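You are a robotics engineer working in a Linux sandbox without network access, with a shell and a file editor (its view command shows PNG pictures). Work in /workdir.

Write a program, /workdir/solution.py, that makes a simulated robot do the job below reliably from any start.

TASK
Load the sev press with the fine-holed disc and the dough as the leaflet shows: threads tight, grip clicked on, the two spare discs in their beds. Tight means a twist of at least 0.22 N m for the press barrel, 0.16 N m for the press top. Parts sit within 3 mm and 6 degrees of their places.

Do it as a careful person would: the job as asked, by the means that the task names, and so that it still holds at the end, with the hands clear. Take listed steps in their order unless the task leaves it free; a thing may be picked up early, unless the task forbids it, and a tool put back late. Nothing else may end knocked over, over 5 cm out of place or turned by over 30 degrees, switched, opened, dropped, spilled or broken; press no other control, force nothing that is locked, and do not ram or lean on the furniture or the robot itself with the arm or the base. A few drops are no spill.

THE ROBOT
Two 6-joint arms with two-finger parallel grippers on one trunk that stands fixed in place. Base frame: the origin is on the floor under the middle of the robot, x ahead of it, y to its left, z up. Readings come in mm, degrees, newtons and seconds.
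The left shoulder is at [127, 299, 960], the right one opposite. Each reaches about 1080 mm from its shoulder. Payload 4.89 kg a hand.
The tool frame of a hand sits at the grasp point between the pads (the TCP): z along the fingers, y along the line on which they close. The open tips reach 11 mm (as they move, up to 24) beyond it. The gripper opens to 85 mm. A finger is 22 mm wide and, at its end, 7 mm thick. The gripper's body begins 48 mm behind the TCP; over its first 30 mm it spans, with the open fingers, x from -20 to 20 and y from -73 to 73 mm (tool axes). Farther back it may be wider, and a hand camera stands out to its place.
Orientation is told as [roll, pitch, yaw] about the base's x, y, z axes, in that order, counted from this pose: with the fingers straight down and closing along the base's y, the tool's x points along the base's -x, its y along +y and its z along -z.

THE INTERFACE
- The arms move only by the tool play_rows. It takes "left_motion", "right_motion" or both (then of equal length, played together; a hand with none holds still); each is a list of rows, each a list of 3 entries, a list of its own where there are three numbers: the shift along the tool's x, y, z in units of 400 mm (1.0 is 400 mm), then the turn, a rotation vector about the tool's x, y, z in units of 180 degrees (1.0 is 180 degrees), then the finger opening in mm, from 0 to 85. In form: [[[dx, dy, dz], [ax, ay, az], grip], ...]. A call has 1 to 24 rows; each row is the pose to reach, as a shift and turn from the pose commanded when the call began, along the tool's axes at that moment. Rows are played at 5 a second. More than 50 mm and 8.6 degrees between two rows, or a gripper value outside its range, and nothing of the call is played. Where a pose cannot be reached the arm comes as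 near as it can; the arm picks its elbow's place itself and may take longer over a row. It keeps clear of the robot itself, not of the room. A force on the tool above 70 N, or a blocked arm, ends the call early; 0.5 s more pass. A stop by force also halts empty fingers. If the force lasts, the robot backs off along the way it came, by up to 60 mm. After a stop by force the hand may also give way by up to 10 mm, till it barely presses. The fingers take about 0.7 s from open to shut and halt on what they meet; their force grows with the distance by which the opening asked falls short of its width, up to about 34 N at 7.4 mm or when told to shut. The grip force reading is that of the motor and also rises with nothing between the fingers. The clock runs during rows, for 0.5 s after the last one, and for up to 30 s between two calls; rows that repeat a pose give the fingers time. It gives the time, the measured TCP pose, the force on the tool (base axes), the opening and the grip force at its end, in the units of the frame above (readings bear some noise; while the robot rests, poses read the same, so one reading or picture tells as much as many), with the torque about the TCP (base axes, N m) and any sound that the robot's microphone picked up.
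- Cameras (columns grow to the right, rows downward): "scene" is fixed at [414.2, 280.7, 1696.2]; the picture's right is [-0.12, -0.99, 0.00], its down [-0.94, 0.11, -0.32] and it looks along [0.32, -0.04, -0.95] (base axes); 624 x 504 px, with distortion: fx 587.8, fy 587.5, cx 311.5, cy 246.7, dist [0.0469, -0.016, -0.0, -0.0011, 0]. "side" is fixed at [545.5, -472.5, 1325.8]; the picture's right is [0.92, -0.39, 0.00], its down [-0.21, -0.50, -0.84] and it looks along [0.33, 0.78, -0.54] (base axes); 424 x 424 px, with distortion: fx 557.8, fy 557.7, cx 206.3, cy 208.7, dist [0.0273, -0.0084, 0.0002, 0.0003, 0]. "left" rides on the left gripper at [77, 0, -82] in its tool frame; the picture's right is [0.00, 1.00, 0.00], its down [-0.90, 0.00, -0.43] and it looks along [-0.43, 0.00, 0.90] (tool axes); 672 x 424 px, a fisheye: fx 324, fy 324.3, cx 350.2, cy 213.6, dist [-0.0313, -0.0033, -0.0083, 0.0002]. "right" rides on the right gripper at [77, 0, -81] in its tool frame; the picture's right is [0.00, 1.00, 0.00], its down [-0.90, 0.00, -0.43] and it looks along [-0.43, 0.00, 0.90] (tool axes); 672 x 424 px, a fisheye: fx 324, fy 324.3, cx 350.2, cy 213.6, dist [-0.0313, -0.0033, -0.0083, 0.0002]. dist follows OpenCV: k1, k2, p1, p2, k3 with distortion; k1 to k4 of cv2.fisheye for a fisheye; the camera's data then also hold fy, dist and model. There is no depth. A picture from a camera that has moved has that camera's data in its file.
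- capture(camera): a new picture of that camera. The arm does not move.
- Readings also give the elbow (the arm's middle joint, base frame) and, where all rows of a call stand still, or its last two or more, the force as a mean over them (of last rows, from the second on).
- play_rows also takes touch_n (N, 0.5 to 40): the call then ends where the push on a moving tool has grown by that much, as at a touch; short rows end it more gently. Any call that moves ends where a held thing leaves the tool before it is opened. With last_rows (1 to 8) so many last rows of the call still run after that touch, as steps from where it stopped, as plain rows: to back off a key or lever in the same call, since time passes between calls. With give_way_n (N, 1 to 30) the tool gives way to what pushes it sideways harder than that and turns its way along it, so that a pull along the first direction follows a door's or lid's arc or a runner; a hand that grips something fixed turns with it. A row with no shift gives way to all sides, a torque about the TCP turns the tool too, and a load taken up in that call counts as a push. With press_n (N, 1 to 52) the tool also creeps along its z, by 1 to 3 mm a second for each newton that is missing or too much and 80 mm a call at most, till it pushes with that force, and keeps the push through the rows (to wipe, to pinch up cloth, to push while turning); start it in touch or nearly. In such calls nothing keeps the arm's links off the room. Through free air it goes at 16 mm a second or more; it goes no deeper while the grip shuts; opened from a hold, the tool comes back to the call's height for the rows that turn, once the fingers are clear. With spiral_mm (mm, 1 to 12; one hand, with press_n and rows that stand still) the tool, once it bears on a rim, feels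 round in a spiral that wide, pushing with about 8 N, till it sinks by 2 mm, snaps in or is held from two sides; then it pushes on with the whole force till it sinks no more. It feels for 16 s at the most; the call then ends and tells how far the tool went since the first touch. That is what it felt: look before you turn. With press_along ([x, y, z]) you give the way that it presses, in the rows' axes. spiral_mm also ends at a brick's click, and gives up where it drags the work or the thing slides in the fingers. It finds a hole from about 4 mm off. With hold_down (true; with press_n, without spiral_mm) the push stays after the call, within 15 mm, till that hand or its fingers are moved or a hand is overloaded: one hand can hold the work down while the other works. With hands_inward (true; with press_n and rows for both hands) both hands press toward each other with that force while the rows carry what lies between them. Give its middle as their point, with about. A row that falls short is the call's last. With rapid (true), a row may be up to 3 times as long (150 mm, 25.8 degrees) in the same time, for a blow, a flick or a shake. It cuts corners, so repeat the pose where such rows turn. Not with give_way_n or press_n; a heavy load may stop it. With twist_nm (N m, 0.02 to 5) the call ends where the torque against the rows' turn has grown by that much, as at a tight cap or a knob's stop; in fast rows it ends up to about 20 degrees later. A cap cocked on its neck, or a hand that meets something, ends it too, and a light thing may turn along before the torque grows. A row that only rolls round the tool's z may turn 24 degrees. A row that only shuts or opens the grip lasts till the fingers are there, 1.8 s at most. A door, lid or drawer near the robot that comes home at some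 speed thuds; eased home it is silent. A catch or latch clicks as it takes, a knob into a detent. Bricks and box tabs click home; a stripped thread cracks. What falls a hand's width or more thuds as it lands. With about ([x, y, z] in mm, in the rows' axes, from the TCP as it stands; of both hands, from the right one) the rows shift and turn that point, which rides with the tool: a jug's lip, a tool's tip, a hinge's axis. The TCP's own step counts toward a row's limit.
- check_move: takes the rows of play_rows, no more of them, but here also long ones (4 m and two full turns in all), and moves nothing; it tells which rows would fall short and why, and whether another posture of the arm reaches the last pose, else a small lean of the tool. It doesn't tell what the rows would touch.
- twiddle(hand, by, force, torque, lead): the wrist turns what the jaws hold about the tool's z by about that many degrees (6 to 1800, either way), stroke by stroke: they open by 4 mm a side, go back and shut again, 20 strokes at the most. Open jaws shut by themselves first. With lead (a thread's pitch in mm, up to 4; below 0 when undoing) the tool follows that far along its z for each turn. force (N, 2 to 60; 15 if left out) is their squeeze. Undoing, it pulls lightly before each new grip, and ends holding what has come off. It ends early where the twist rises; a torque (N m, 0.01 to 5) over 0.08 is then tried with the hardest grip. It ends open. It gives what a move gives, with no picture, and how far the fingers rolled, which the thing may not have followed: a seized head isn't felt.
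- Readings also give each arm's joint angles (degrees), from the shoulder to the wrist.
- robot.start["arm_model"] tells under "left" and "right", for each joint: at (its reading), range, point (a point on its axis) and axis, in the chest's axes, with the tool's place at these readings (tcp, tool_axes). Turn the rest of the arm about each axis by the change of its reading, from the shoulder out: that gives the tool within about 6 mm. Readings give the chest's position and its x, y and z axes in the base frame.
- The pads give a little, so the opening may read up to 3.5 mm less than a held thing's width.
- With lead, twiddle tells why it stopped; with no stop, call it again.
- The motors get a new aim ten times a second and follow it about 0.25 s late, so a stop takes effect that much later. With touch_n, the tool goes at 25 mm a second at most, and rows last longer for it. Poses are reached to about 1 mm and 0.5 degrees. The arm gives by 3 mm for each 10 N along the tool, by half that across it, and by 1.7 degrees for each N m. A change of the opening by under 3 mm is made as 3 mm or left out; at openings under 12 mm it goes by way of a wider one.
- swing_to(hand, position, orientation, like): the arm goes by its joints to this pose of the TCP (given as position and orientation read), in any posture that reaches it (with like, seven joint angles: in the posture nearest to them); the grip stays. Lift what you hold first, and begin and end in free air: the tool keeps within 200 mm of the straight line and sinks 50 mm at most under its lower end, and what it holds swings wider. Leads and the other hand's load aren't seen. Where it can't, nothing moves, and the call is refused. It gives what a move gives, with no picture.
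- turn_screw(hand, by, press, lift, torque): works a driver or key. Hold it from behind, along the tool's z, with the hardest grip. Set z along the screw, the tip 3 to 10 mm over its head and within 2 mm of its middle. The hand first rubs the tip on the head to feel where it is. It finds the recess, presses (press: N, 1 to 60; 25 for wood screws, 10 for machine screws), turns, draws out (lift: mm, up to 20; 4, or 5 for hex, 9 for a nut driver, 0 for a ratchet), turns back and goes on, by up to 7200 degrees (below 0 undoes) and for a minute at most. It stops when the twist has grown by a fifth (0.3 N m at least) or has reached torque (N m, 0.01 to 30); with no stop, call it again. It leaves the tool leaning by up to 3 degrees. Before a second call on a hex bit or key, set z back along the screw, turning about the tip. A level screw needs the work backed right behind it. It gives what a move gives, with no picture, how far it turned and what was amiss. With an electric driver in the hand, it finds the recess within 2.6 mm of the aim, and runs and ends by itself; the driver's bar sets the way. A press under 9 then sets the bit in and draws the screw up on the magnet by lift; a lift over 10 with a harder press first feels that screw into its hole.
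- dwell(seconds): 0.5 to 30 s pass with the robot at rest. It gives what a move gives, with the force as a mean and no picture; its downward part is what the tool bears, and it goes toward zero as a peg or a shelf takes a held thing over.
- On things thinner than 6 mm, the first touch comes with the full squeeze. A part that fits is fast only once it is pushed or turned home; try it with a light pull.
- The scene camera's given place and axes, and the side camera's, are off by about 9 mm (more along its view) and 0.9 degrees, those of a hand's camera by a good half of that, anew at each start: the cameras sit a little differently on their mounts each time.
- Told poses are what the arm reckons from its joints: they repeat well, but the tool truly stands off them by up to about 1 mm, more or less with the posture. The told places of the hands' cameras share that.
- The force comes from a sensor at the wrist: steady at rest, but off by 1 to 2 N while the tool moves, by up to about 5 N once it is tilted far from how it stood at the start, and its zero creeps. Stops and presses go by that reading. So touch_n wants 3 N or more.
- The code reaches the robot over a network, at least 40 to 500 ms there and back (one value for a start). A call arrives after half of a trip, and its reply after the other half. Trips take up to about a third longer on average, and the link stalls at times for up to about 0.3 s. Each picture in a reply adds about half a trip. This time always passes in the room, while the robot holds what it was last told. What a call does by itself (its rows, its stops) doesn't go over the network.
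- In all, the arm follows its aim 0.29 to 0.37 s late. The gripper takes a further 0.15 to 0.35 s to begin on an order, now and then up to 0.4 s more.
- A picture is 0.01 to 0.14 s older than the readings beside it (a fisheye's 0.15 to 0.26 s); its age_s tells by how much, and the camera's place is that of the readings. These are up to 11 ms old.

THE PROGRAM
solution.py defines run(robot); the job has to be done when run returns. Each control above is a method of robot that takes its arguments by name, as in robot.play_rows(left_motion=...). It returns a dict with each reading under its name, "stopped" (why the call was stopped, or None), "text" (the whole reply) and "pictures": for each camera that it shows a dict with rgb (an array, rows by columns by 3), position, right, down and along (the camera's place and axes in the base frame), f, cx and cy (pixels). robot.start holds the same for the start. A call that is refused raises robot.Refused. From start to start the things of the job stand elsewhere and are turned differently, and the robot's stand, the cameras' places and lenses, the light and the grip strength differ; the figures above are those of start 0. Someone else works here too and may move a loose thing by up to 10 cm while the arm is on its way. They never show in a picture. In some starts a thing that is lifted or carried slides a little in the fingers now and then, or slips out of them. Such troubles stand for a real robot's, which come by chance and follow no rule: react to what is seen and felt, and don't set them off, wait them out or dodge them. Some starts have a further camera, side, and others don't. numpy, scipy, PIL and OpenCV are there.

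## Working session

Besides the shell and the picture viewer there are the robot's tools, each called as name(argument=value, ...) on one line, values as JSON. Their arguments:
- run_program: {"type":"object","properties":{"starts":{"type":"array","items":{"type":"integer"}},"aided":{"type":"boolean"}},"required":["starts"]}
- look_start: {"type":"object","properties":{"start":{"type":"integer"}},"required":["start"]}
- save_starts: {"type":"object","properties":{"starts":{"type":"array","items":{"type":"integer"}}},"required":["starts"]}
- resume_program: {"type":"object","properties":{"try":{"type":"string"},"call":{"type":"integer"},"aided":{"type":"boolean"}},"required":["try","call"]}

Start 0 reads:
time: 0.0
left_position: [514.2, 517.2, 1077.7]
left_orientation: [0.0, 0.0, -0.1]
left_ft_force: [0.0, 0.0, 0.0]
left_wrist_torque: [0.0, 0.0, 0.0]
left_grip_width: 85.3
left_grip_force: 0.0
left_joint angles: [-28.9, -5.7, 0.0, 105.0, 99.2, 90.0, -28.9]
left_elbow: [27.1, 393.9, 1382.9]
right_position: [558.5, -56.9, 1037.9]
right_orientation: [0.0, -0.1, -0.2]
right_ft_force: [0.0, 0.0, 0.0]
right_wrist_torque: [0.0, 0.0, 0.0]
right_grip_width: 85.3
right_grip_force: 0.1
right_joint angles: [23.5, 16.4, 0.0, 86.6, 103.1, 90.0, 23.7]
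right_elbow: [167.1, -366.1, 1368.0]
chest position: [-0.1, 0.1, 960.1]
chest axes: [[1.0, -0.0004, 0.0], [0.0004, 1.0, 0.0], [0.0, 0.0, 1.0]]
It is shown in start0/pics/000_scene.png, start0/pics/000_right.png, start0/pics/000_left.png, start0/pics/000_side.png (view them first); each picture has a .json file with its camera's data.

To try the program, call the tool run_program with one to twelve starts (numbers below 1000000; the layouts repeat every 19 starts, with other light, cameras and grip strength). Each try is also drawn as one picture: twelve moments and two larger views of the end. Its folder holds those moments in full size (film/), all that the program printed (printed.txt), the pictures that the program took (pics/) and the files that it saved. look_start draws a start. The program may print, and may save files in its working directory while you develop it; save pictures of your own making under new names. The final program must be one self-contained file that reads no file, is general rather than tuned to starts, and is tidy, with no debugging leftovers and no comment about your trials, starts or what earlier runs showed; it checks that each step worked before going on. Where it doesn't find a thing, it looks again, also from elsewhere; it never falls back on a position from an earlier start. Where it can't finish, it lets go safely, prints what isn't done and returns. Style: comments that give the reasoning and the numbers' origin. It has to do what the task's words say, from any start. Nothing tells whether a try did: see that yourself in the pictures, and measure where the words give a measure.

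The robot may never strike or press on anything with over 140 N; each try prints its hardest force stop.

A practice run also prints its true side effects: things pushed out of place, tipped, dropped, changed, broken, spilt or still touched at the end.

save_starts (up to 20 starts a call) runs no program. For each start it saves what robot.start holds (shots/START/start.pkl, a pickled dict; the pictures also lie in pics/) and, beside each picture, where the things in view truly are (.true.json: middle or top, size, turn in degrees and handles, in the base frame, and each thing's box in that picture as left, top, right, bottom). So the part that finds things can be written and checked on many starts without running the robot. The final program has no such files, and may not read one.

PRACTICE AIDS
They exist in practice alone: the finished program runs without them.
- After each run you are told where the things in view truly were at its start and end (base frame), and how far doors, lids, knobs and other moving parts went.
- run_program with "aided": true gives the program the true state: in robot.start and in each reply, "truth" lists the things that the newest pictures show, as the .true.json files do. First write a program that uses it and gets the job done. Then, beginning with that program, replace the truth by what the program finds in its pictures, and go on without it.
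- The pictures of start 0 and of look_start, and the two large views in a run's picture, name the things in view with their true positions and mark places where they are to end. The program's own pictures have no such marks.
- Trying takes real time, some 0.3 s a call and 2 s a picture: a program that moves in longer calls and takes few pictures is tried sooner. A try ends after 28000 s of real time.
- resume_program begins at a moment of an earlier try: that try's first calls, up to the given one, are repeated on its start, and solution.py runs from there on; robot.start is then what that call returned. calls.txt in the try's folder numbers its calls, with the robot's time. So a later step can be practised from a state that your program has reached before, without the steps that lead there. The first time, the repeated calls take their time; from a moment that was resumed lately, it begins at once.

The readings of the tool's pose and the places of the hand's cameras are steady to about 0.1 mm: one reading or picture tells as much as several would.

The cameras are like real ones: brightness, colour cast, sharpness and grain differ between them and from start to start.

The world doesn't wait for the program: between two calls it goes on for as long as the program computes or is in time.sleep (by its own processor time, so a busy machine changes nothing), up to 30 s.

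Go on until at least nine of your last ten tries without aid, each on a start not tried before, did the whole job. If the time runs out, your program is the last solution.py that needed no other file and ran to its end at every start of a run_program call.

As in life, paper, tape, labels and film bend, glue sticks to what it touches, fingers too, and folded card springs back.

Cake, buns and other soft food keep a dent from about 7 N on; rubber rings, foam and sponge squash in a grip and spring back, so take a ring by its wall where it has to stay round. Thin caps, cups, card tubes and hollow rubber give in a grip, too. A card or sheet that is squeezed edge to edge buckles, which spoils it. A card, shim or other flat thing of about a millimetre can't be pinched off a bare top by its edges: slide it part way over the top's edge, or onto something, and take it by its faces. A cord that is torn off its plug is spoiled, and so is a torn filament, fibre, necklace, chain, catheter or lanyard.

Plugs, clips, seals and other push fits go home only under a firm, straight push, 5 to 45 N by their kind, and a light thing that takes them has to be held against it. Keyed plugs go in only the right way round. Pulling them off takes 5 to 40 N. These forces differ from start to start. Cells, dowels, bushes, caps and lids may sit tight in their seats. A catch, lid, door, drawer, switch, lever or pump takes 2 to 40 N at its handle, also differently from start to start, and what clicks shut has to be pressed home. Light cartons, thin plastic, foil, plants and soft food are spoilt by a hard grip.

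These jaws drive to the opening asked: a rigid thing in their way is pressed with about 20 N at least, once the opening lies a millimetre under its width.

```bash
cd /workdir && ls -laR . | head -100 && nproc && free -g && python3 -c "import cv2, numpy, scipy; print(cv2.__version__, numpy.__version__, scipy.__version__)"
```

```text
.:
total 16
drwxr-xr-x  4 agent agent 4096 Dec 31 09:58 .
drwxr-xr-x 22 root  root  4096 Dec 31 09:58 ..
drwxr-xr-x  2 agent agent 4096 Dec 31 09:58 pics
drwxr-xr-x  3 agent agent 4096 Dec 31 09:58 start0

./pics:
total 8
drwxr-xr-x 2 agent agent 4096 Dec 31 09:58 .
drwxr-xr-x 4 agent agent 4096 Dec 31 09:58 ..

./start0:
total 12
drwxr-xr-x 3 agent agent 4096 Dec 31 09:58 .
drwxr-xr-x 4 agent agent 4096 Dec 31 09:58 ..
drwxr-xr-x 2 agent agent 4096 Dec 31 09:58 pics

./start0/pics:
total 1528
drwxr-xr-x 2 agent agent   4096 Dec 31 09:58 .
drwxr-xr-x 3 agent agent   4096 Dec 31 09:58 ..
-rw-r--r-- 1 agent agent    273 Jan  1  1970 000_left.json
-rw-r--r-- 1 agent agent 430188 Jan  1  1970 000_left.png
-rw-r--r-- 1 agent agent    271 Jan  1  1970 000_right.json
-rw-r--r-- 1 agent agent 407218 Jan  1  1970 000_right.png
-rw-r--r-- 1 agent agent    273 Jan  1  1970 000_scene.json
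-rw-r--r-- 1 agent agent 407250 Jan  1  1970 000_scene.png
-rw-r--r-- 1 agent agent    272 Jan  1  1970 000_side.json
-rw-r--r-- 1 agent agent 285074 Jan  1  1970 000_side.png
2
               total        used        free      shared  buff/cache   available
Mem:               3           0           3           0           0           3
Swap:              0           0           0
4.12.0 2.3.5 1.16.1
```

View /workdir/start0/pics/000_scene.png

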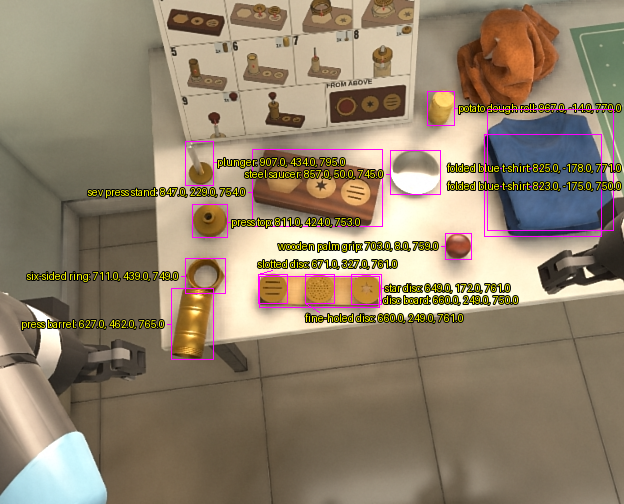

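View /workdir/start0/pics/000_right.png

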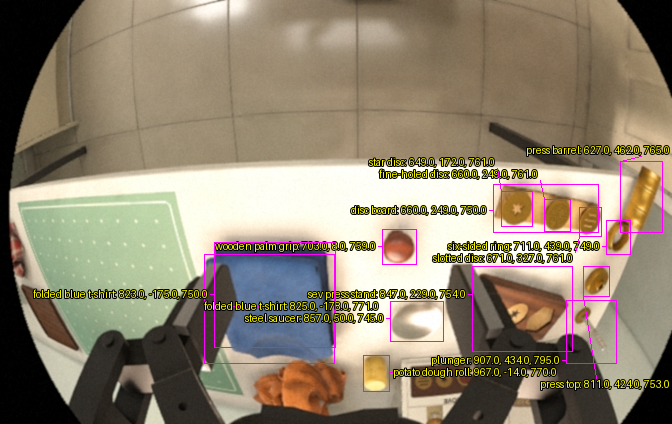

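View /workdir/start0/pics/000_left.png

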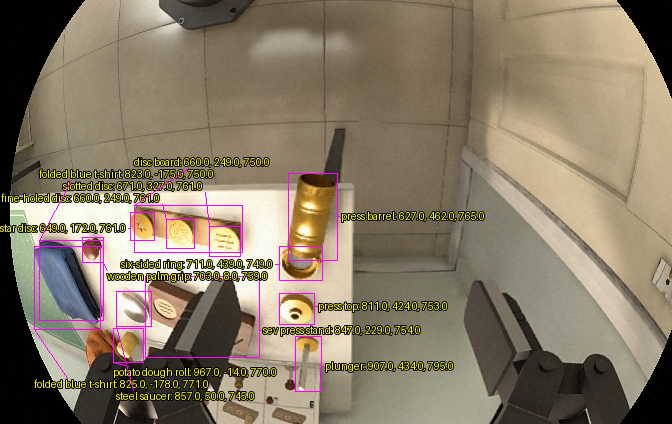

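View /workdir/start0/pics/000_side.png

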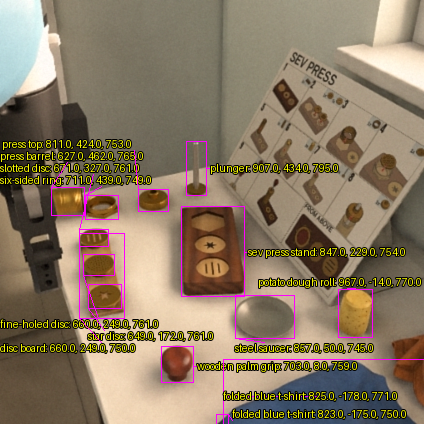

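save_starts(starts=[0,1,2,3,4,5,6,7,8,9,10,11,12,13,14,15,16,17,18])

```text
shots/0: start.pkl, pics/000_scene.true.json, pics/000_right.true.json, pics/000_left.true.json, pics/000_side.true.json
shots/1: start.pkl, pics/000_scene.true.json, pics/000_right.true.json, pics/000_left.true.json, pics/000_side.true.json
shots/2: start.pkl, pics/000_scene.true.json, pics/000_right.true.json, pics/000_left.true.json, pics/000_side.true.json
shots/3: start.pkl, pics/000_scene.true.json, pics/000_right.true.json, pics/000_left.true.json, pics/000_side.true.json
shots/4: start.pkl, pics/000_scene.true.json, pics/000_right.true.json, pics/000_left.true.json, pics/000_side.true.json
shots/5: start.pkl, pics/000_scene.true.json, pics/000_right.true.json, pics/000_left.true.json, pics/000_side.true.json
shots/6: start.pkl, pics/000_scene.true.json, pics/000_right.true.json, pics/000_left.true.json, pics/000_side.true.json
shots/7: start.pkl, pics/000_scene.true.json, pics/000_right.true.json, pics/000_left.true.json, pics/000_side.true.json
shots/8: start.pkl, pics/000_scene.true.json, pics/000_right.true.json, pics/000_left.true.json, pics/000_side.true.json
shots/9: start.pkl, pics/000_scene.true.json, pics/000_right.true.json, pics/000_left.true.json, pics/000_side.true.json
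shots/10: start.pkl, pics/000_scene.true.json, pics/000_right.true.json, pics/000_left.true.json, pics/000_side.true.json
shots/11: start.pkl, pics/000_scene.true.json, pics/000_right.true.json, pics/000_left.true.json, pics/000_side.true.json
shots/12: start.pkl, pics/000_scene.true.json, pics/000_right.true.json, pics/000_left.true.json, pics/000_side.true.json
shots/13: start.pkl, pics/000_scene.true.json, pics/000_right.true.json, pics/000_left.true.json, pics/000_side.true.json
shots/14: start.pkl, pics/000_scene.true.json, pics/000_right.true.json, pics/000_left.true.json, pics/000_side.true.json
shots/15: start.pkl, pics/000_scene.true.json, pics/000_right.true.json, pics/000_left.true.json, pics/000_side.true.json
shots/16: start.pkl, pics/000_scene.true.json, pics/000_right.true.json, pics/000_left.true.json, pics/000_side.true.json
shots/17: start.pkl, pics/000_scene.true.json, pics/000_right.true.json, pics/000_left.true.json, pics/000_side.true.json
shots/18: start.pkl, pics/000_scene.true.json, pics/000_right.true.json, pics/000_left.true.json, pics/000_side.true.json
```

```bash
cd /workdir && cat start0/pics/*.json; ls -R shots | head -40
```

```text
{"position": [437.4, 516.1, 1158.9], "right": [0.0008, 1.0, -0.0013], "down": [0.9024, -0.0002, 0.4308], "along": [0.4308, -0.0016, -0.9024], "f": 324.0, "cx": 350.2, "cy": 213.6, "fy": 324.3, "dist": [-0.0313, -0.0033, -0.0083, 0.0002], "model": "fisheye", "age_s": 0.218}{"position": [481.0, -57.5, 1120.4], "right": [0.003, 1.0, -0.0003], "down": [0.9017, -0.0025, 0.4324], "along": [0.4324, -0.0016, -0.9017], "f": 324.0, "cx": 350.2, "cy": 213.6, "fy": 324.3, "dist": [-0.0313, -0.0033, -0.0083, 0.0002], "model": "fisheye", "age_s": 0.21}{"position": [414.2, 280.7, 1696.2], "right": [-0.1161, -0.9932, 0.0],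 "down": [-0.9401, 0.1099, -0.3227], "along": [0.3205, -0.0375, -0.9465], "f": 587.8, "cx": 311.5, "cy": 246.7, "fy": 587.5, "dist": [0.0469, -0.016, -0.0, -0.0011, 0], "model": "radial", "age_s": 0.041}{"position": [545.5, -472.5, 1325.8], "right": [0.9217, -0.388, 0.0], "down": [-0.2089, -0.4962, -0.8427], "along": [0.327, 0.7767, -0.5384], "f": 557.8, "cx": 206.3, "cy": 208.7, "fy": 557.7, "dist": [0.0273, -0.0084, 0.0002, 0.0003, 0], "model": "radial", "age_s": 0.03}shots:
0
1
10
11
12
13
14
15
16
17
18
2
3
4
5
6
7
8
9

shots/0:
pics
start.pkl

shots/0/pics:
000_left.json
000_left.png
000_left.true.json
000_right.json
000_right.png
000_right.true.json
000_scene.json
000_scene.png
000_scene.true.json
000_side.json
000_side.png
000_side.true.json

shots/1:
```

```bash
cd /workdir && cat shots/0/pics/000_scene.true.json; echo; python3 -c "
import pickle
s=pickle.load(open('shots/0/start.pkl','rb'))
for k,v in s.items():
    if k!='pictures': print(k,':',v)
for k,v in s['pictures'].items():
    print(k,{a:(b if a!='rgb' else b.shape) for a,b in v.items()})
"
```

```text
{"time_s": 0.0, "things": [{"name": "sev press stand", "centre": [847.0, 229.0, 754.0], "size": [214.0, 96.0, 28.0], "yaw": -110.0, "tilt": 0, "foot_top_z": [740.0, 768.0], "box": [252, 149, 382, 226]}, {"name": "six-sided ring", "centre": [711.0, 439.0, 749.0], "size": [66.0, 57.0, 18.0], "yaw": 24.0, "tilt": 0, "foot_top_z": [740.0, 758.0], "box": [185, 258, 225, 293]}, {"name": "fine-holed disc", "centre": [660.0, 249.0, 761.0], "size": [49.0, 49.0, 2.0], "yaw": -98.0, "tilt": 0, "foot_top_z": [760.0, 762.0], "box": [305, 274, 334, 303]}, {"name": "potato dough roll", "centre": [967.0, -14.0, 770.0], "size": [41.0, 39.0, 60.0], "yaw": -101.0, "tilt": 0, "foot_top_z": [740.0, 800.0], "box": [427, 91,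 454, 125]}, {"name": "plunger", "centre": [907.0, 434.0, 795.0], "size": [43.0, 43.0, 110.0], "yaw": 168.0, "tilt": 0, "foot_top_z": [740.0, 850.0], "box": [185, 141, 213, 185]}, {"name": "star disc", "centre": [649.0, 172.0, 761.0], "size": [49.0, 49.0, 2.0], "yaw": -98.0, "tilt": 0, "foot_top_z": [760.0, 762.0], "box": [351, 274, 381, 304]}, {"name": "slotted disc", "centre": [671.0, 327.0, 761.0], "size": [49.0, 49.0, 2.0], "yaw": -98.0, "tilt": 0, "foot_top_z": [760.0, 762.0], "box": [258, 274, 287, 303]}, {"name": "press barrel", "centre": [627.0, 462.0, 765.0], "size": [50.0, 50.0, 105.0], "yaw": -13.0, "tilt": 90, "foot_top_z": [740.0, 790.0], "box": [171, 288, 213, 359]}, {"name": "press top", "centre": [811.0, 424.0, 753.0], "size": [58.0, 57.0, 26.0], "yaw": 51.0, "tilt": 0, "foot_top_z": [740.0, 766.0], "box": [192, 204, 227, 237]}, {"name": "wooden palm grip", "centre": [703.0, 8.0, 759.0], "size": [42.0, 42.0, 38.0], "yaw": -36.0, "tilt": 0, "foot_top_z": [740.0, 778.0], "box": [445, 233, 471, 259]}, {"name": "folded blue t-shirt", "centre": [825.0, -178.0, 771.0], "size": [189.0, 229.0, 21.0], "yaw": -89.0, "tilt": 0, "foot_top_z": [761.0, 782.0], "box": [487, 109, 613, 230]}, {"name": "folded blue t-shirt", "centre": [823.0, -175.0, 750.0], "size": [189.0, 229.0, 21.0], "yaw": -91.0, "tilt": 0, "foot_top_z": [738.0, 762.0], "box": [484, 134, 601, 236]}, {"name": "steel saucer", "centre": [857.0, 50.0, 745.0], "size": [86.0, 86.0, 10.0], "yaw": 180.0, "tilt": 0, "foot_top_z": [740.0, 749.0], "box": [390, 150, 440, 194]}, {"name": "disc board", "centre": [660.0, 249.0, 750.0], "size": [200.0, 50.0, 20.0], "yaw": -98.0, "tilt": 0, "foot_top_z": [740.0, 760.0], "box": [259, 276, 379, 307]}]}
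stopped : None
text : time: 0.0
left_position: [514.2, 517.2, 1077.7]
left_orientation: [0.0, 0.0, -0.1]
left_ft_force: [0.0, 0.0, 0.0]
left_wrist_torque: [0.0, 0.0, 0.0]
left_grip_width: 85.3
left_grip_force: 0.0
left_joint angles: [-28.9, -5.7, 0.0, 105.0, 99.2, 90.0, -28.9]
left_elbow: [27.1, 393.9, 1382.9]
right_position: [558.5, -56.9, 1037.9]
right_orientation: [0.0, -0.1, -0.2]
right_ft_force: [0.0, 0.0, 0.0]
right_wrist_torque: [0.0, 0.0, 0.0]
right_grip_width: 85.3
right_grip_force: 0.1
right_joint angles: [23.5, 16.4, 0.0, 86.6, 103.1, 90.0, 23.7]
right_elbow: [167.1, -366.1, 1368.0]
chest position: [-0.1, 0.1, 960.1]
chest axes: [[1.0, -0.0004, 0.0], [0.0004, 1.0, 0.0], [0.0, 0.0, 1.0]]
time : 0.0
left_position : [514.2, 517.2, 1077.7]
left_orientation : [0.0, 0.0, -0.1]
left_ft_force : [0.0, 0.0, 0.0]
left_wrist_torque : [0.0, 0.0, 0.0]
left_grip_width : 85.3
left_grip_force : 0.0
left_joint angles : [-28.9, -5.7, 0.0, 105.0, 99.2, 90.0, -28.9]
left_elbow : [27.1, 393.9, 1382.9]
right_position : [558.5, -56.9, 1037.9]
right_orientation : [0.0, -0.1, -0.2]
right_ft_force : [0.0, 0.0, 0.0]
right_wrist_torque : [0.0, 0.0, 0.0]
right_grip_width : 85.3
right_grip_force : 0.1
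right_joint angles : [23.5, 16.4, 0.0, 86.6, 103.1, 90.0, 23.7]
right_elbow : [167.1, -366.1, 1368.0]
chest position : [-0.1, 0.1, 960.1]
chest axes : [[1.0, -0.0004, 0.0], [0.0004, 1.0, 0.0], [0.0, 0.0, 1.0]]
arm_model : {'left': {'at': [-28.89, -5.69, 0.0, 104.96, 99.24, 89.98, -28.92], 'range': [[-170.0, 170.0], [-95.0, 112.0], [0.0, 0.0], [2.0, 164.0], [-66.0, 273.0], [-170.0, 170.0], [-175.0, 175.0]], 'point': [[60.0, 420.0, 0.0], [126.7, 299.2, 0.0], [126.7, 299.2, 0.0], [26.5, 393.5, 422.9], [365.2, 580.4, 359.7], [426.6, 469.2, 359.7], [514.1, 517.5, 259.7]], 'axis': [[0.0, 0.0, -1.0], [-0.4831, 0.8756, 0.0], [0.0, 0.0, 0.0], [-0.4831, 0.8756, 0.0], [0.4831, -0.8756, 0.0], [0.8756, 0.4831, -0.0006], [0.0004, 0.0006, 1.0]], 'slides': [False, False, False, False, False, False, False], 'tcp': [514.1, 517.4, 117.6], 'tool_axes': [[-1.0, 0.0005, 0.0004], [0.0005, 1.0, -0.0006], [-0.0004, -0.0006, -1.0]]}, 'right': {'at': [23.53, 16.36, 0.0, 86.63, 103.08, 90.01, 23.67], 'range': [[-170.0, 170.0], [-95.0, 112.0], [0.0, 0.0], [2.0, 164.0], [-66.0, 273.0], [-170.0, 170.0], [-175.0, 175.0]], 'point': [[60.0, -420.0, 0.0], [4.9, -293.5, 0.0], [4.9, -293.5, 0.0], [167.0, -365.8, 407.8], [517.2, -213.3, 319.6], [466.5, -96.8, 319.6], [558.3, -56.8, 219.8]], 'axis': [[0.0, 0.0, 1.0], [-0.3993, 0.9168, 0.0], [0.0, 0.0, 0.0], [-0.3993, 0.9168, 0.0], [0.3993, -0.9168, 0.0], [-0.9168, -0.3993, -0.0015], [0.0014, 0.0005, -1.0]], 'slides': [False, False, False, False, False, False, False], 'tcp': [558.5, -56.8, 77.7], 'tool_axes': [[-1.0, 0.0024, -0.0014], [0.0024, 1.0, 0.0005], [0.0014, 0.0005, -1.0]]}}
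scene {'position': array([ 414.2,  280.7, 1696.2]), 'right': array([-0.1161, -0.9932,  0.    ]), 'down': array([-0.9401,  0.1099, -0.3227]), 'along': array([ 0.3205, -0.0375, -0.9465]), 'f': 587.8, 'cx': 311.5, 'cy': 246.7, 'fy': 587.5, 'dist': array([ 0.0469, -0.016 , -0.    , -0.0011,  0.    ]), 'model': 'radial', 'age_s': 0.041, 'rgb': (504, 624, 3)}
right {'position': array([ 481. ,  -57.5, 1120.4]), 'right': array([ 3.e-03,  1.e+00, -3.e-04]), 'down': array([ 0.9017, -0.0025,  0.4324]), 'along': array([ 0.4324, -0.0016, -0.9017]), 'f': 324.0, 'cx': 350.2, 'cy': 213.6, 'fy': 324.3, 'dist': array([-0.0313, -0.0033, -0.0083,  0.0002]), 'model': 'fisheye', 'age_s': 0.21, 'rgb': (424, 672, 3)}
left {'position': array([ 437.4,  516.1, 1158.9]), 'right': array([ 8.0e-04,  1.0e+00, -1.3e-03]), 'down': array([ 9.024e-01, -2.000e-04,  4.308e-01]), 'along': array([ 0.4308, -0.0016, -0.9024]), 'f': 324.0, 'cx': 350.2, 'cy': 213.6, 'fy': 324.3, 'dist': array([-0.0313, -0.0033, -0.0083,  0.0002]), 'model': 'fisheye', 'age_s': 0.218, 'rgb': (424, 672, 3)}
side {'position': array([ 545.5, -472.5, 1325.8]), 'right': array([ 0.9217, -0.388 ,  0.    ]), 'down': array([-0.2089, -0.4962, -0.8427]), 'along': array([ 0.327 ,  0.7767, -0.5384]), 'f': 557.8, 'cx': 206.3, 'cy': 208.7, 'fy': 557.7, 'dist': array([ 0.0273, -0.0084,  0.0002,  0.0003,  0.    ]), 'model': 'radial', 'age_s': 0.03, 'rgb': (424, 424, 3)}
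```

```bash
cd /workdir && mkdir -p tmp && python3 -c "
import cv2,numpy as np
ims=[cv2.imread(f'shots/{i}/pics/000_scene.png') for i in range(19)]
print([im.shape for im in ims])
for k in range(0,19,6):
    g=ims[k:k+6]
    while len(g)<6: g.append(np.zeros_like(ims[0]))
    g=[cv2.resize(x,(624,504)) for x in g]
    cv2.imwrite(f'tmp/sc{k}.png',np.vstack([np.hstack(g[:3]),np.hstack(g[3:])]))
"
```

```text
[(504, 624, 3), (504, 624, 3), (504, 624, 3), (504, 624, 3), (504, 624, 3), (504, 624, 3), (504, 624, 3), (504, 624, 3), (504, 624, 3), (504, 624, 3), (504, 624, 3), (504, 624, 3), (504, 624, 3), (504, 624, 3), (504, 624, 3), (504, 624, 3), (504, 624, 3), (504, 624, 3), (504, 624, 3)]
```

View /workdir/tmp/sc0.png

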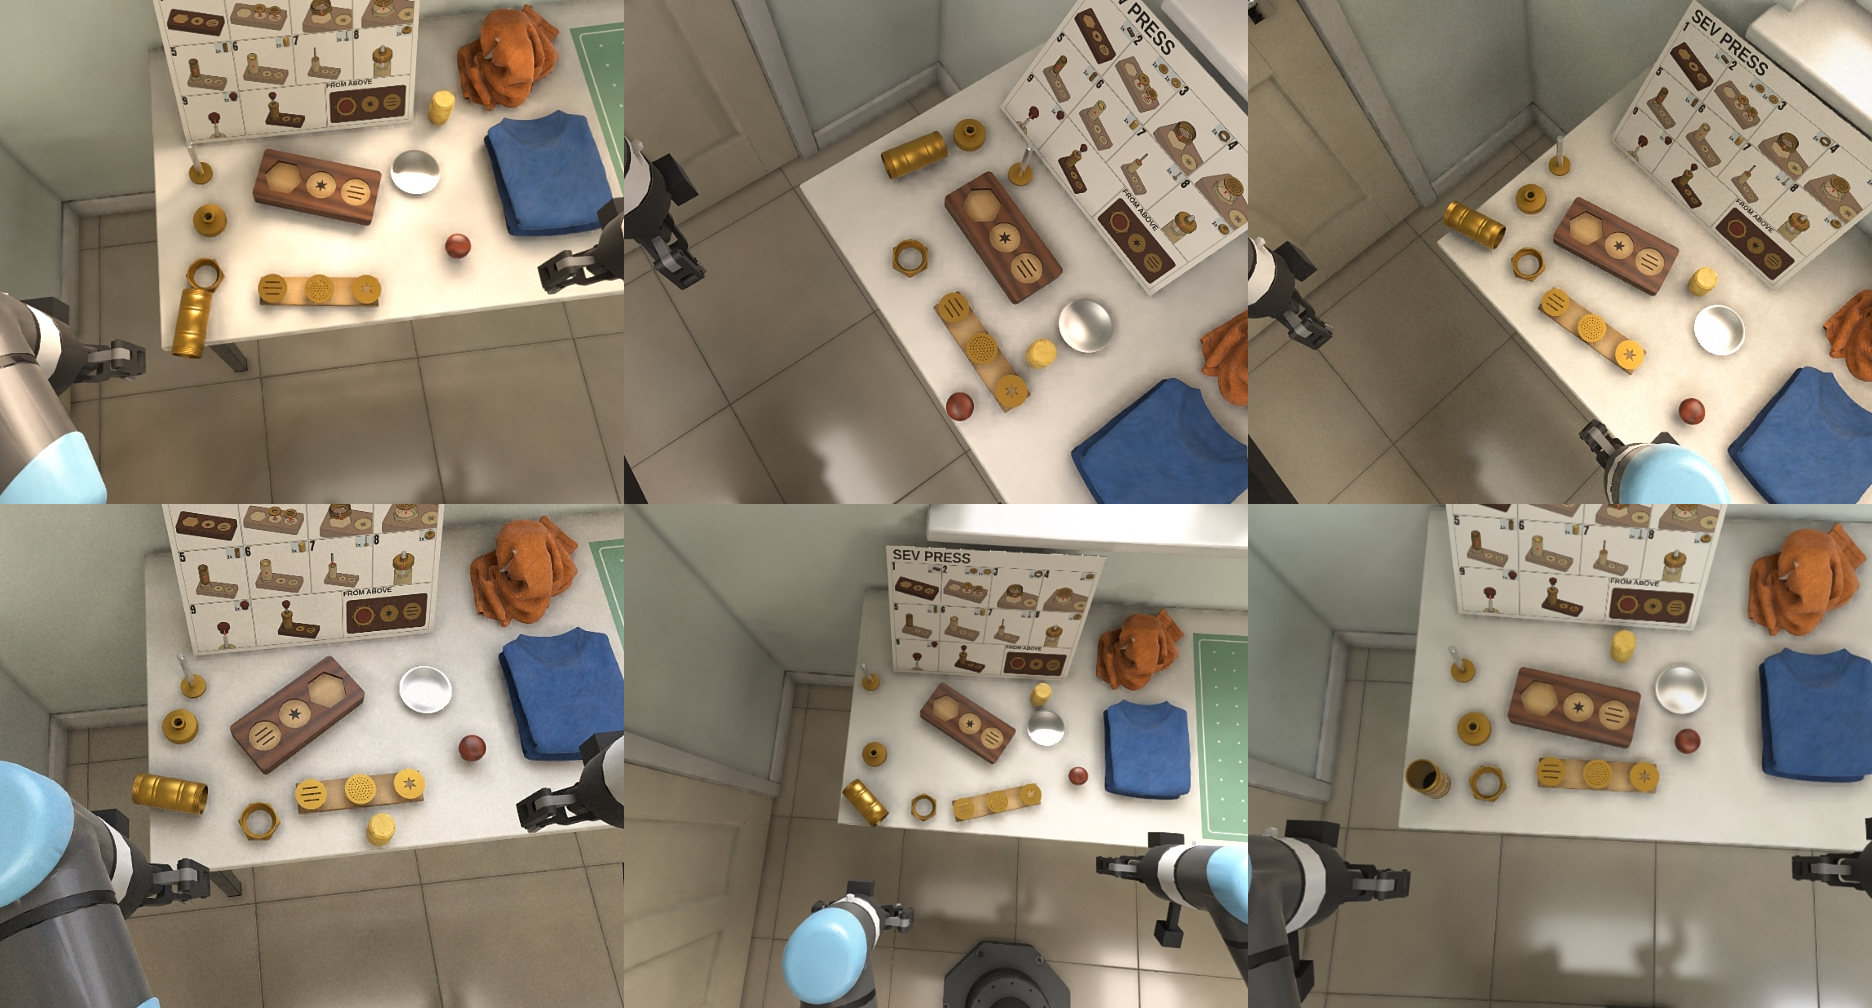

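View /workdir/tmp/sc6.png

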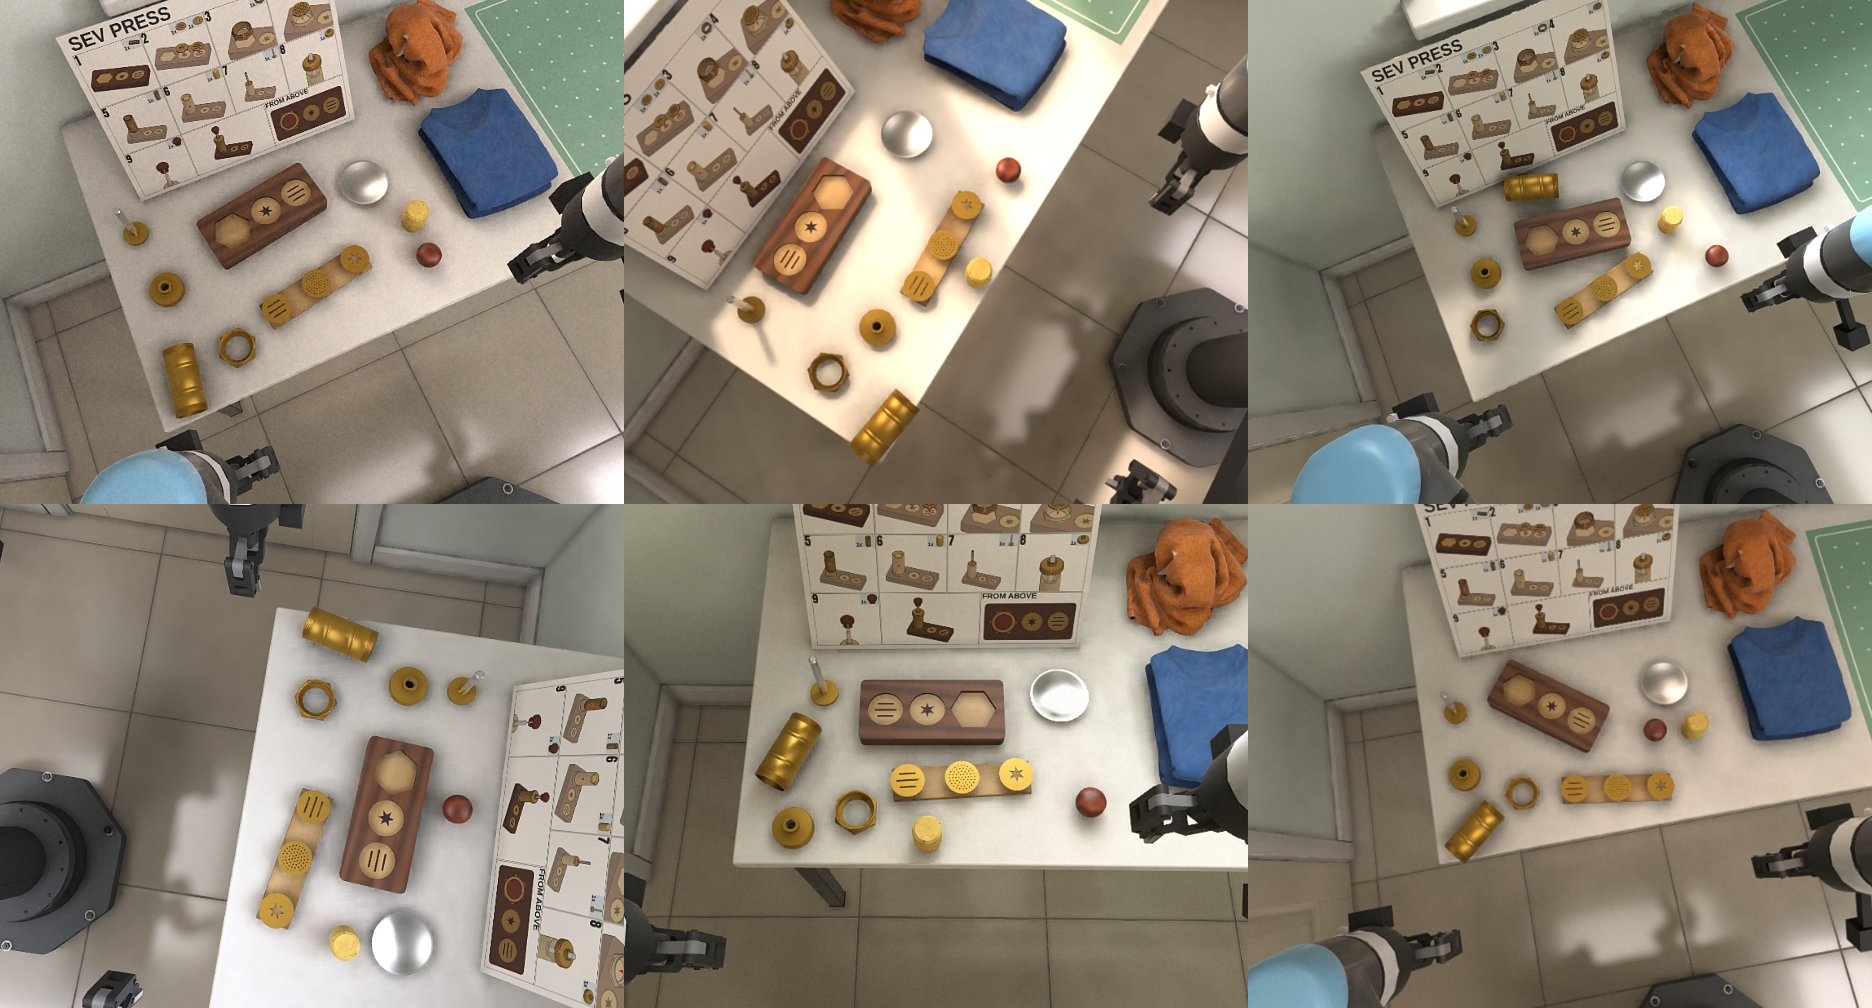

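View /workdir/tmp/sc12.png

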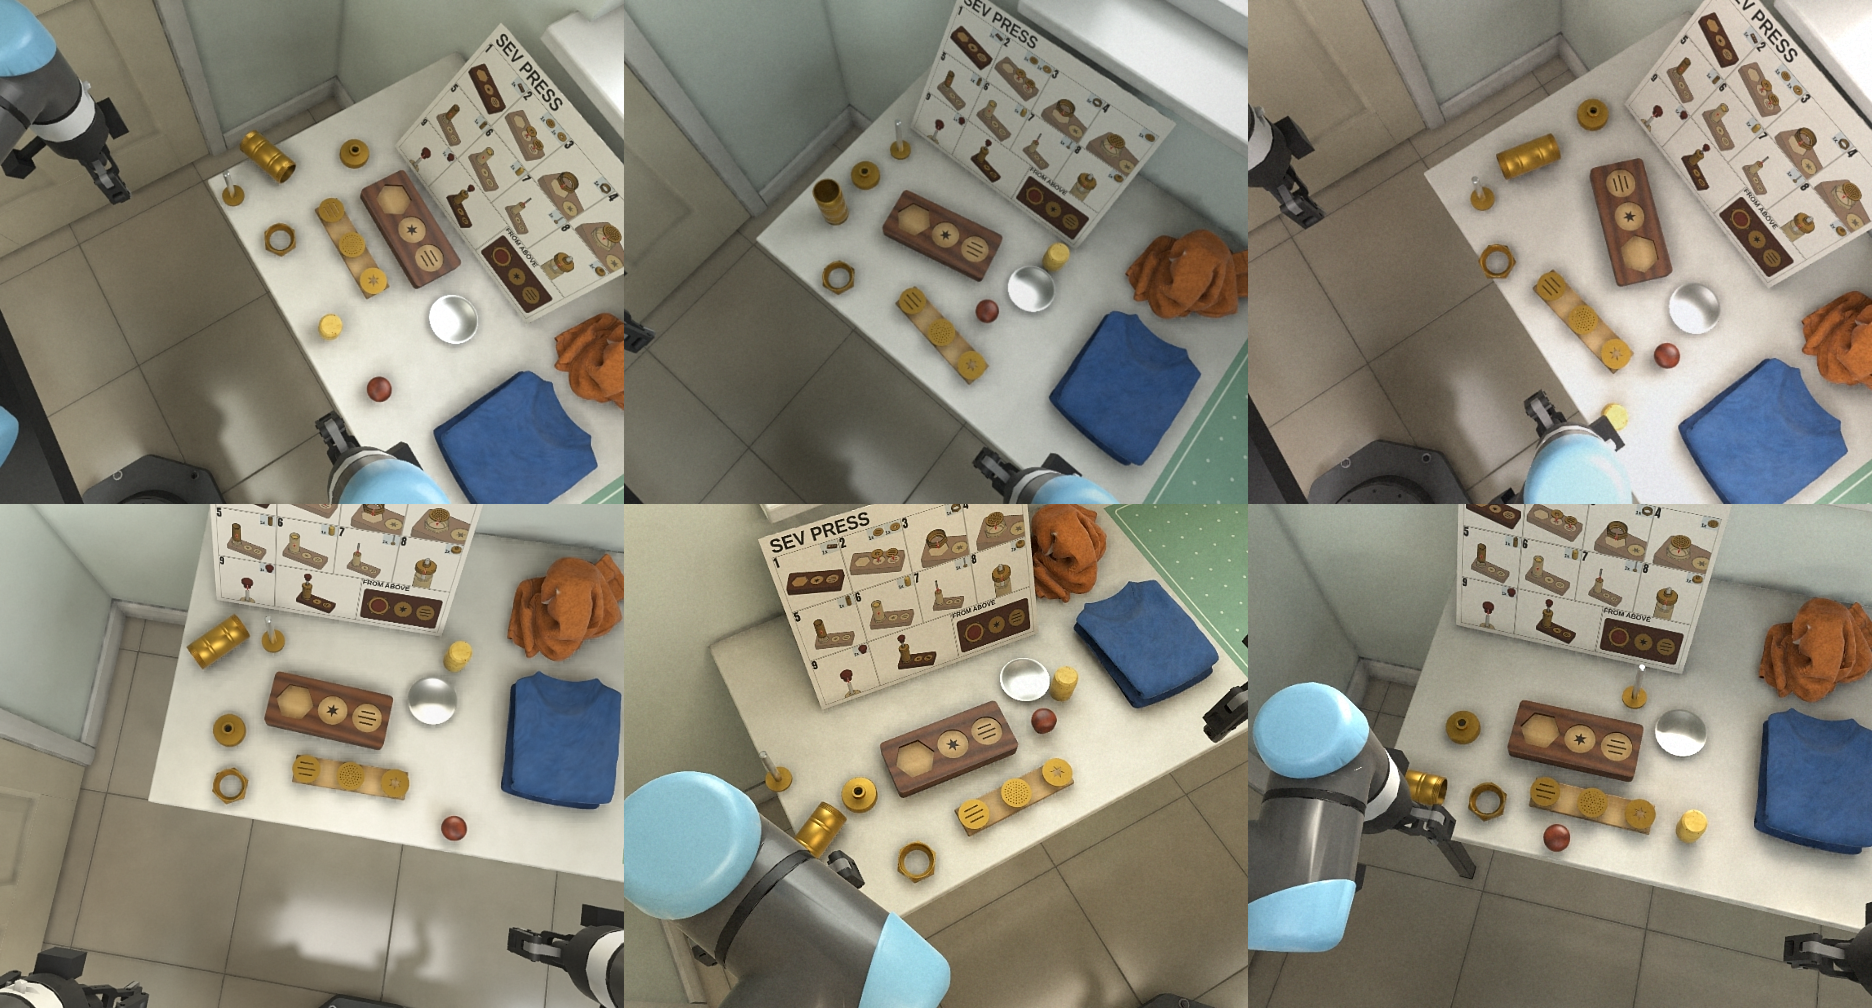

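```bash
cd /workdir && python3 -c "
import json,pickle,glob
names=['sev press stand','disc board','six-sided ring','press barrel','press top','plunger','wooden palm grip','potato dough roll','fine-holed disc','star disc','slotted disc','steel saucer']
for i in range(19):
    T={}
    for f in glob.glob(f'shots/{i}/pics/*.true.json'):
        for t in json.load(open(f))['things']: T[t['name']]=t
    sc=[t['name'] for t in json.load(open(f'shots/{i}/pics/000_scene.true.json'))['things']]
    s=pickle.load(open(f'shots/{i}/start.pkl','rb'))
    print(i,'L',s['left_position'],'R',s['right_position'],'z',T['sev press stand']['foot_top_z'],'missing in scene',[n for n in names if n not in sc])
    print('   ',' | '.join(f\"{n.split()[-1] if 'disc' not in n or 'board' in n else n[:4]} {T[n]['centre'][0]:.0f},{T[n]['centre'][1]:.0f}\"+(f\" y{T[n]['yaw']:.0f} t{T[n]['tilt']}\" if n in names[:2]+['press barrel'] else '') for n in names if n in T))
"
```

```text
0 L [514.2, 517.2, 1077.7] R [558.5, -56.9, 1037.9] z [740.0, 768.0] missing in scene []
    stand 847,229 y-110 t0 | board 660,249 y-98 t0 | ring 711,439 | barrel 627,462 y-13 t90 | top 811,424 | plunger 907,434 | grip 703,8 | roll 967,-14 | fine 660,249 | star 649,172 | slot 671,327 | saucer 857,50
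1 L [432.6, 422.2, 1085.9] R [557.4, -62.3, 1081.9] z [740.0, 768.0] missing in scene ['steel saucer']
    stand 831,295 y-91 t0 | board 694,161 y-90 t0 | ring 684,351 | barrel 788,496 y-9 t90 | top 896,483 | plunger 928,373 | grip 615,108 | roll 763,103 | fine 694,161 | star 694,83 | slot 694,239
2 L [397.9, 457.6, 1007.1] R [559.7, 27.8, 1002.8] z [740.0, 768.0] missing in scene []
    stand 831,284 y-73 t0 | board 693,203 y-79 t0 | ring 693,368 | barrel 668,486 y109 t90 | top 783,461 | plunger 872,476 | grip 717,-7 | roll 891,128 | fine 693,203 | star 708,127 | slot 678,280 | saucer 857,50
3 L [517.5, 446.5, 1084.3] R [560.6, -11.7, 1020.5] z [740.0, 768.0] missing in scene []
    stand 834,268 y123 t0 | board 692,185 y-90 t0 | ring 661,348 | barrel 716,480 y-107 t90 | top 836,464 | plunger 909,440 | grip 739,-2 | roll 622,165 | fine 692,185 | star 692,107 | slot 692,263 | saucer 857,50
4 L [462.1, 388.0, 1014.4] R [559.6, -33.0, 1015.3] z [740.0, 768.0] missing in scene []
    stand 853,237 y-120 t0 | board 672,158 y-74 t0 | ring 649,323 | barrel 647,455 y-133 t90 | top 763,449 | plunger 942,477 | grip 744,-22 | roll 930,70 | fine 672,158 | star 694,83 | slot 651,233 | saucer 857,50
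5 L [574.8, 465.6, 1088.1] R [608.8, -81.0, 1028.1] z [740.0, 768.0] missing in scene []
    stand 864,233 y-100 t0 | board 750,190 y-90 t0 | ring 727,374 | barrel 723,462 y166 t0 | top 820,403 | plunger 925,431 | grip 812,41 | roll 972,155 | fine 750,190 | star 749,112 | slot 750,268 | saucer 907,50
6 L [490.8, 429.5, 1018.8] R [559.4, -31.9, 1034.2] z [740.0, 768.0] missing in scene []
    stand 869,241 y-80 t0 | board 715,207 y-81 t0 | ring 672,367 | barrel 655,460 y173 t90 | top 812,439 | plunger 930,456 | grip 683,13 | roll 754,4 | fine 715,207 | star 728,130 | slot 703,284 | saucer 857,50
7 L [388.1, 468.5, 1080.9] R [472.0, 47.5, 985.2] z [740.0, 768.0] missing in scene ['steel saucer']
    stand 894,318 y93 t0 | board 698,235 y-87 t0 | ring 741,500 | barrel 622,520 y-98 t90 | top 715,402 | plunger 901,485 | grip 674,68 | roll 625,247 | fine 698,235 | star 702,157 | slot 694,313
8 L [559.5, 490.5, 1080.7] R [560.2, 14.4, 990.9] z [740.0, 768.0] missing in scene []
    stand 812,225 y-100 t0 | board 689,214 y-80 t0 | ring 716,443 | barrel 930,260 y70 t90 | top 810,409 | plunger 917,411 | grip 658,-6 | roll 756,44 | fine 689,214 | star 702,137 | slot 675,290 | saucer 857,50
9 L [597.7, 487.9, 1020.1] R [559.4, -28.9, 1066.0] z [740.0, 768.0] missing in scene []
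    stand 808,229 y-94 t0 | board 686,145 y-101 t0 | ring 680,382 | barrel 702,482 y166 t90 | top 815,424 | plunger 896,430 | grip 907,251 | roll 773,42 | fine 686,145 | star 672,69 | slot 701,222 | saucer 857,50
10 L [451.9, 489.9, 1031.7] R [560.3, -3.9, 1079.5] z [740.0, 768.0] missing in scene ['steel saucer']
    stand 824,243 y90 t0 | board 720,199 y-86 t0 | ring 672,350 | barrel 756,449 y-26 t90 | top 648,437 | plunger 861,408 | grip 683,18 | roll 633,247 | fine 720,199 | star 725,121 | slot 714,277
11 L [542.4, 504.7, 1040.1] R [560.2, 7.3, 1017.3] z [740.0, 768.0] missing in scene []
    stand 899,276 y-127 t0 | board 723,180 y-98 t0 | ring 745,352 | barrel 691,444 y-51 t90 | top 797,451 | plunger 920,452 | grip 815,91 | roll 808,20 | fine 723,180 | star 712,103 | slot 734,257 | saucer 907,50
12 L [471.1, 525.7, 1009.6] R [560.6, 12.0, 1060.9] z [740.0, 768.0] missing in scene ['disc board']
    stand 881,284 y-93 t0 | ring 660,389 | barrel 720,542 y-74 t90 | top 875,471 | plunger 626,513 | grip 673,65 | roll 654,197 | fine 769,309 | star 767,231 | slot 771,387 | saucer 857,100
13 L [398.2, 486.0, 1021.3] R [558.0, -51.7, 985.0] z [740.0, 768.0] missing in scene []
    stand 830,294 y-78 t0 | board 684,175 y-98 t0 | ring 643,391 | barrel 735,486 y-163 t0 | top 833,495 | plunger 923,481 | grip 766,136 | roll 927,100 | fine 684,175 | star 673,98 | slot 694,253 | saucer 857,100
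14 L [451.6, 476.7, 1013.0] R [560.2, 12.0, 1026.3] z [740.0, 768.0] missing in scene []
    stand 851,235 y69 t0 | board 685,139 y-80 t0 | ring 620,306 | barrel 768,431 y169 t90 | top 914,440 | plunger 660,417 | grip 766,13 | roll 638,-17 | fine 685,139 | star 698,62 | slot 672,216 | saucer 857,50
15 L [426.4, 428.7, 1087.9] R [552.5, -95.1, 1043.5] z [740.0, 768.0] missing in scene ['steel saucer']
    stand 857,229 y-94 t0 | board 747,173 y-90 t0 | ring 697,379 | barrel 948,445 y-44 t90 | top 795,399 | plunger 973,351 | grip 687,-14 | roll 987,20 | fine 747,173 | star 747,95 | slot 747,251
16 L [592.4, 528.6, 1090.7] R [560.3, -3.1, 1081.1] z [740.0, 768.0] missing in scene ['steel saucer']
    stand 801,234 y-95 t0 | board 679,178 y-91 t0 | ring 659,370 | barrel 763,495 y-61 t90 | top 800,401 | plunger 889,506 | grip 767,70 | roll 808,4 | fine 679,178 | star 678,100 | slot 680,256
17 L [593.2, 387.0, 995.6] R [546.2, -124.8, 1015.0] z [740.0, 768.0] missing in scene ['steel saucer']
    stand 850,221 y-90 t0 | board 747,171 y-91 t0 | ring 716,338 | barrel 709,462 y90 t90 | top 834,414 | plunger 958,138 | grip 677,214 | roll 740,13 | fine 747,171 | star 745,93 | slot 748,249
18 L [464.7, 449.7, 989.3] R [556.5, -67.8, 1013.5] z [740.0, 768.0] missing in scene ['steel saucer']
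    stand 891,242 y-95 t0 | board 774,147 y-83 t0 | ring 1006,395 | barrel 828,482 y-50 t90 | top 783,366 | plunger 997,236 | grip 859,-8 | roll 886,78 | fine 774,147 | star 783,70 | slot 764,225
```

```bash
mkdir -p /workdir/dev && cd /workdir && cat > dev/base0.py <<'EOF'
import numpy as np, cv2, pickle, time
from scipy.spatial.transform import Rotation as Rot
R0=np.diag([-1.,1,-1])
def ori(rpy): return Rot.from_euler('xyz',rpy,degrees=True).as_matrix()@R0
def rpy(R): return Rot.from_matrix(R@R0).as_euler('xyz',degrees=True)
def rot(ax,deg):
    ax=np.array(ax,float); return Rot.from_rotvec(ax/np.linalg.norm(ax)*np.radians(deg)).as_matrix()
def V(*a): return np.array(a,float)
class Arm:
    def __init__(s,robot,side):
        s.robot=robot; s.side=side; s.take(robot.start); s.sync(); s.g=min(85.,s.width)
    def take(s,r):
        s.r=r; k=s.side
        s.mp=np.array(r[k+'_position'],float); s.mR=ori(r[k+'_orientation'])
        s.F=np.array(r[k+'_ft_force'],float); s.T=np.array(r[k+'_wrist_torque'],float); s.width=r[k+'_grip_width']; s.q=r[k+'_joint angles']
        return r
    def sync(s): s.p=s.mp.copy(); s.R=s.mR.copy()
    def row(s,p,R,g):
        return [list(map(float,s.R.T@(p-s.p)/400)),list(map(float,Rot.from_matrix(s.R.T@R).as_rotvec()/np.pi)),float(g)]
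    def play(s,poses,**kw):
        r=s.take(s.robot.play_rows(**{s.side+'_motion':[s.row(*x) for x in poses]},**kw))
        s.p,s.R,s.g=poses[-1]
        if r['stopped'] or 'press_n' in kw: s.sync()
        return r
    def go(s,p=None,R=None,g=None,step=45,turn=8,hold=0,**kw):
        p=s.p if p is None else np.array(p,float); R=s.R if R is None else R; g=s.g if g is None else g
        rv=Rot.from_matrix(s.R.T@R).as_rotvec()
        n=int(max(1,np.ceil(np.linalg.norm(p-s.p)/step),np.ceil(np.degrees(np.linalg.norm(rv))/turn)))
        P=[(s.p+(p-s.p)*(i+1)/n,s.R@Rot.from_rotvec(rv*(i+1)/n).as_matrix(),g) for i in range(n)]
        P+=[P[-1]]*hold
        for i in range(0,len(P),24):
            r=s.play(P[i:i+24],**kw)
            if r['stopped']: break
        return r
    def show(s,tag=''):
        print(tag,'t',s.r['time'],'cmd',s.p.round(1),'meas',s.mp,rpy(s.mR).round(1),'F',s.F,'T',s.T,'w',s.width,s.r[s.side+'_grip_force'],'q',s.q,'stop',s.r['stopped'])
def truth(r): return {t['name']:t for t in r.get('truth',[])}
CAM=V(77,0,-82); CA=V(-.43,0,.903)
def look(a,target,dist,R):
    return a.go(np.array(target)-R@(CAM+CA*dist),R)
EOF
cat dev/base0.py > solution.py; cat >> solution.py <<'EOF'
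def run(robot):
    L=Arm(robot,'left'); T=truth(robot.start)
    print(robot.start['truth'][0])
    print([m for m in dir(robot) if not m.startswith('_')])
    r=L.go([700,300,1050]); print(r['text']); print(r.keys(), r['pictures'].keys())
    for y in (340,240,140):
        r=L.go([930,y,1020],ori([0,-35,0])); L.show(); r=robot.capture(camera='left')
    print(r['text'],r.keys())
    for y in (140,240,340):
        r=L.go([900,y,930],ori([0,-30,0])); L.show(); r=robot.capture(camera='left')
    L.go([800,300,1000],ori([0,0,0]))
    for n in ['sev press stand','six-sided ring','press top','press barrel','fine-holed disc','star disc','slotted disc','plunger','wooden palm grip','potato dough roll']:
        c=T[n]['centre']
        L.go([c[0],c[1],950]); L.go([c[0],c[1],T[n]['foot_top_z'][1]+35]); L.show(n); robot.capture(camera='left'); L.go([c[0],c[1],950])
EOF
```

```text
(no output)
```

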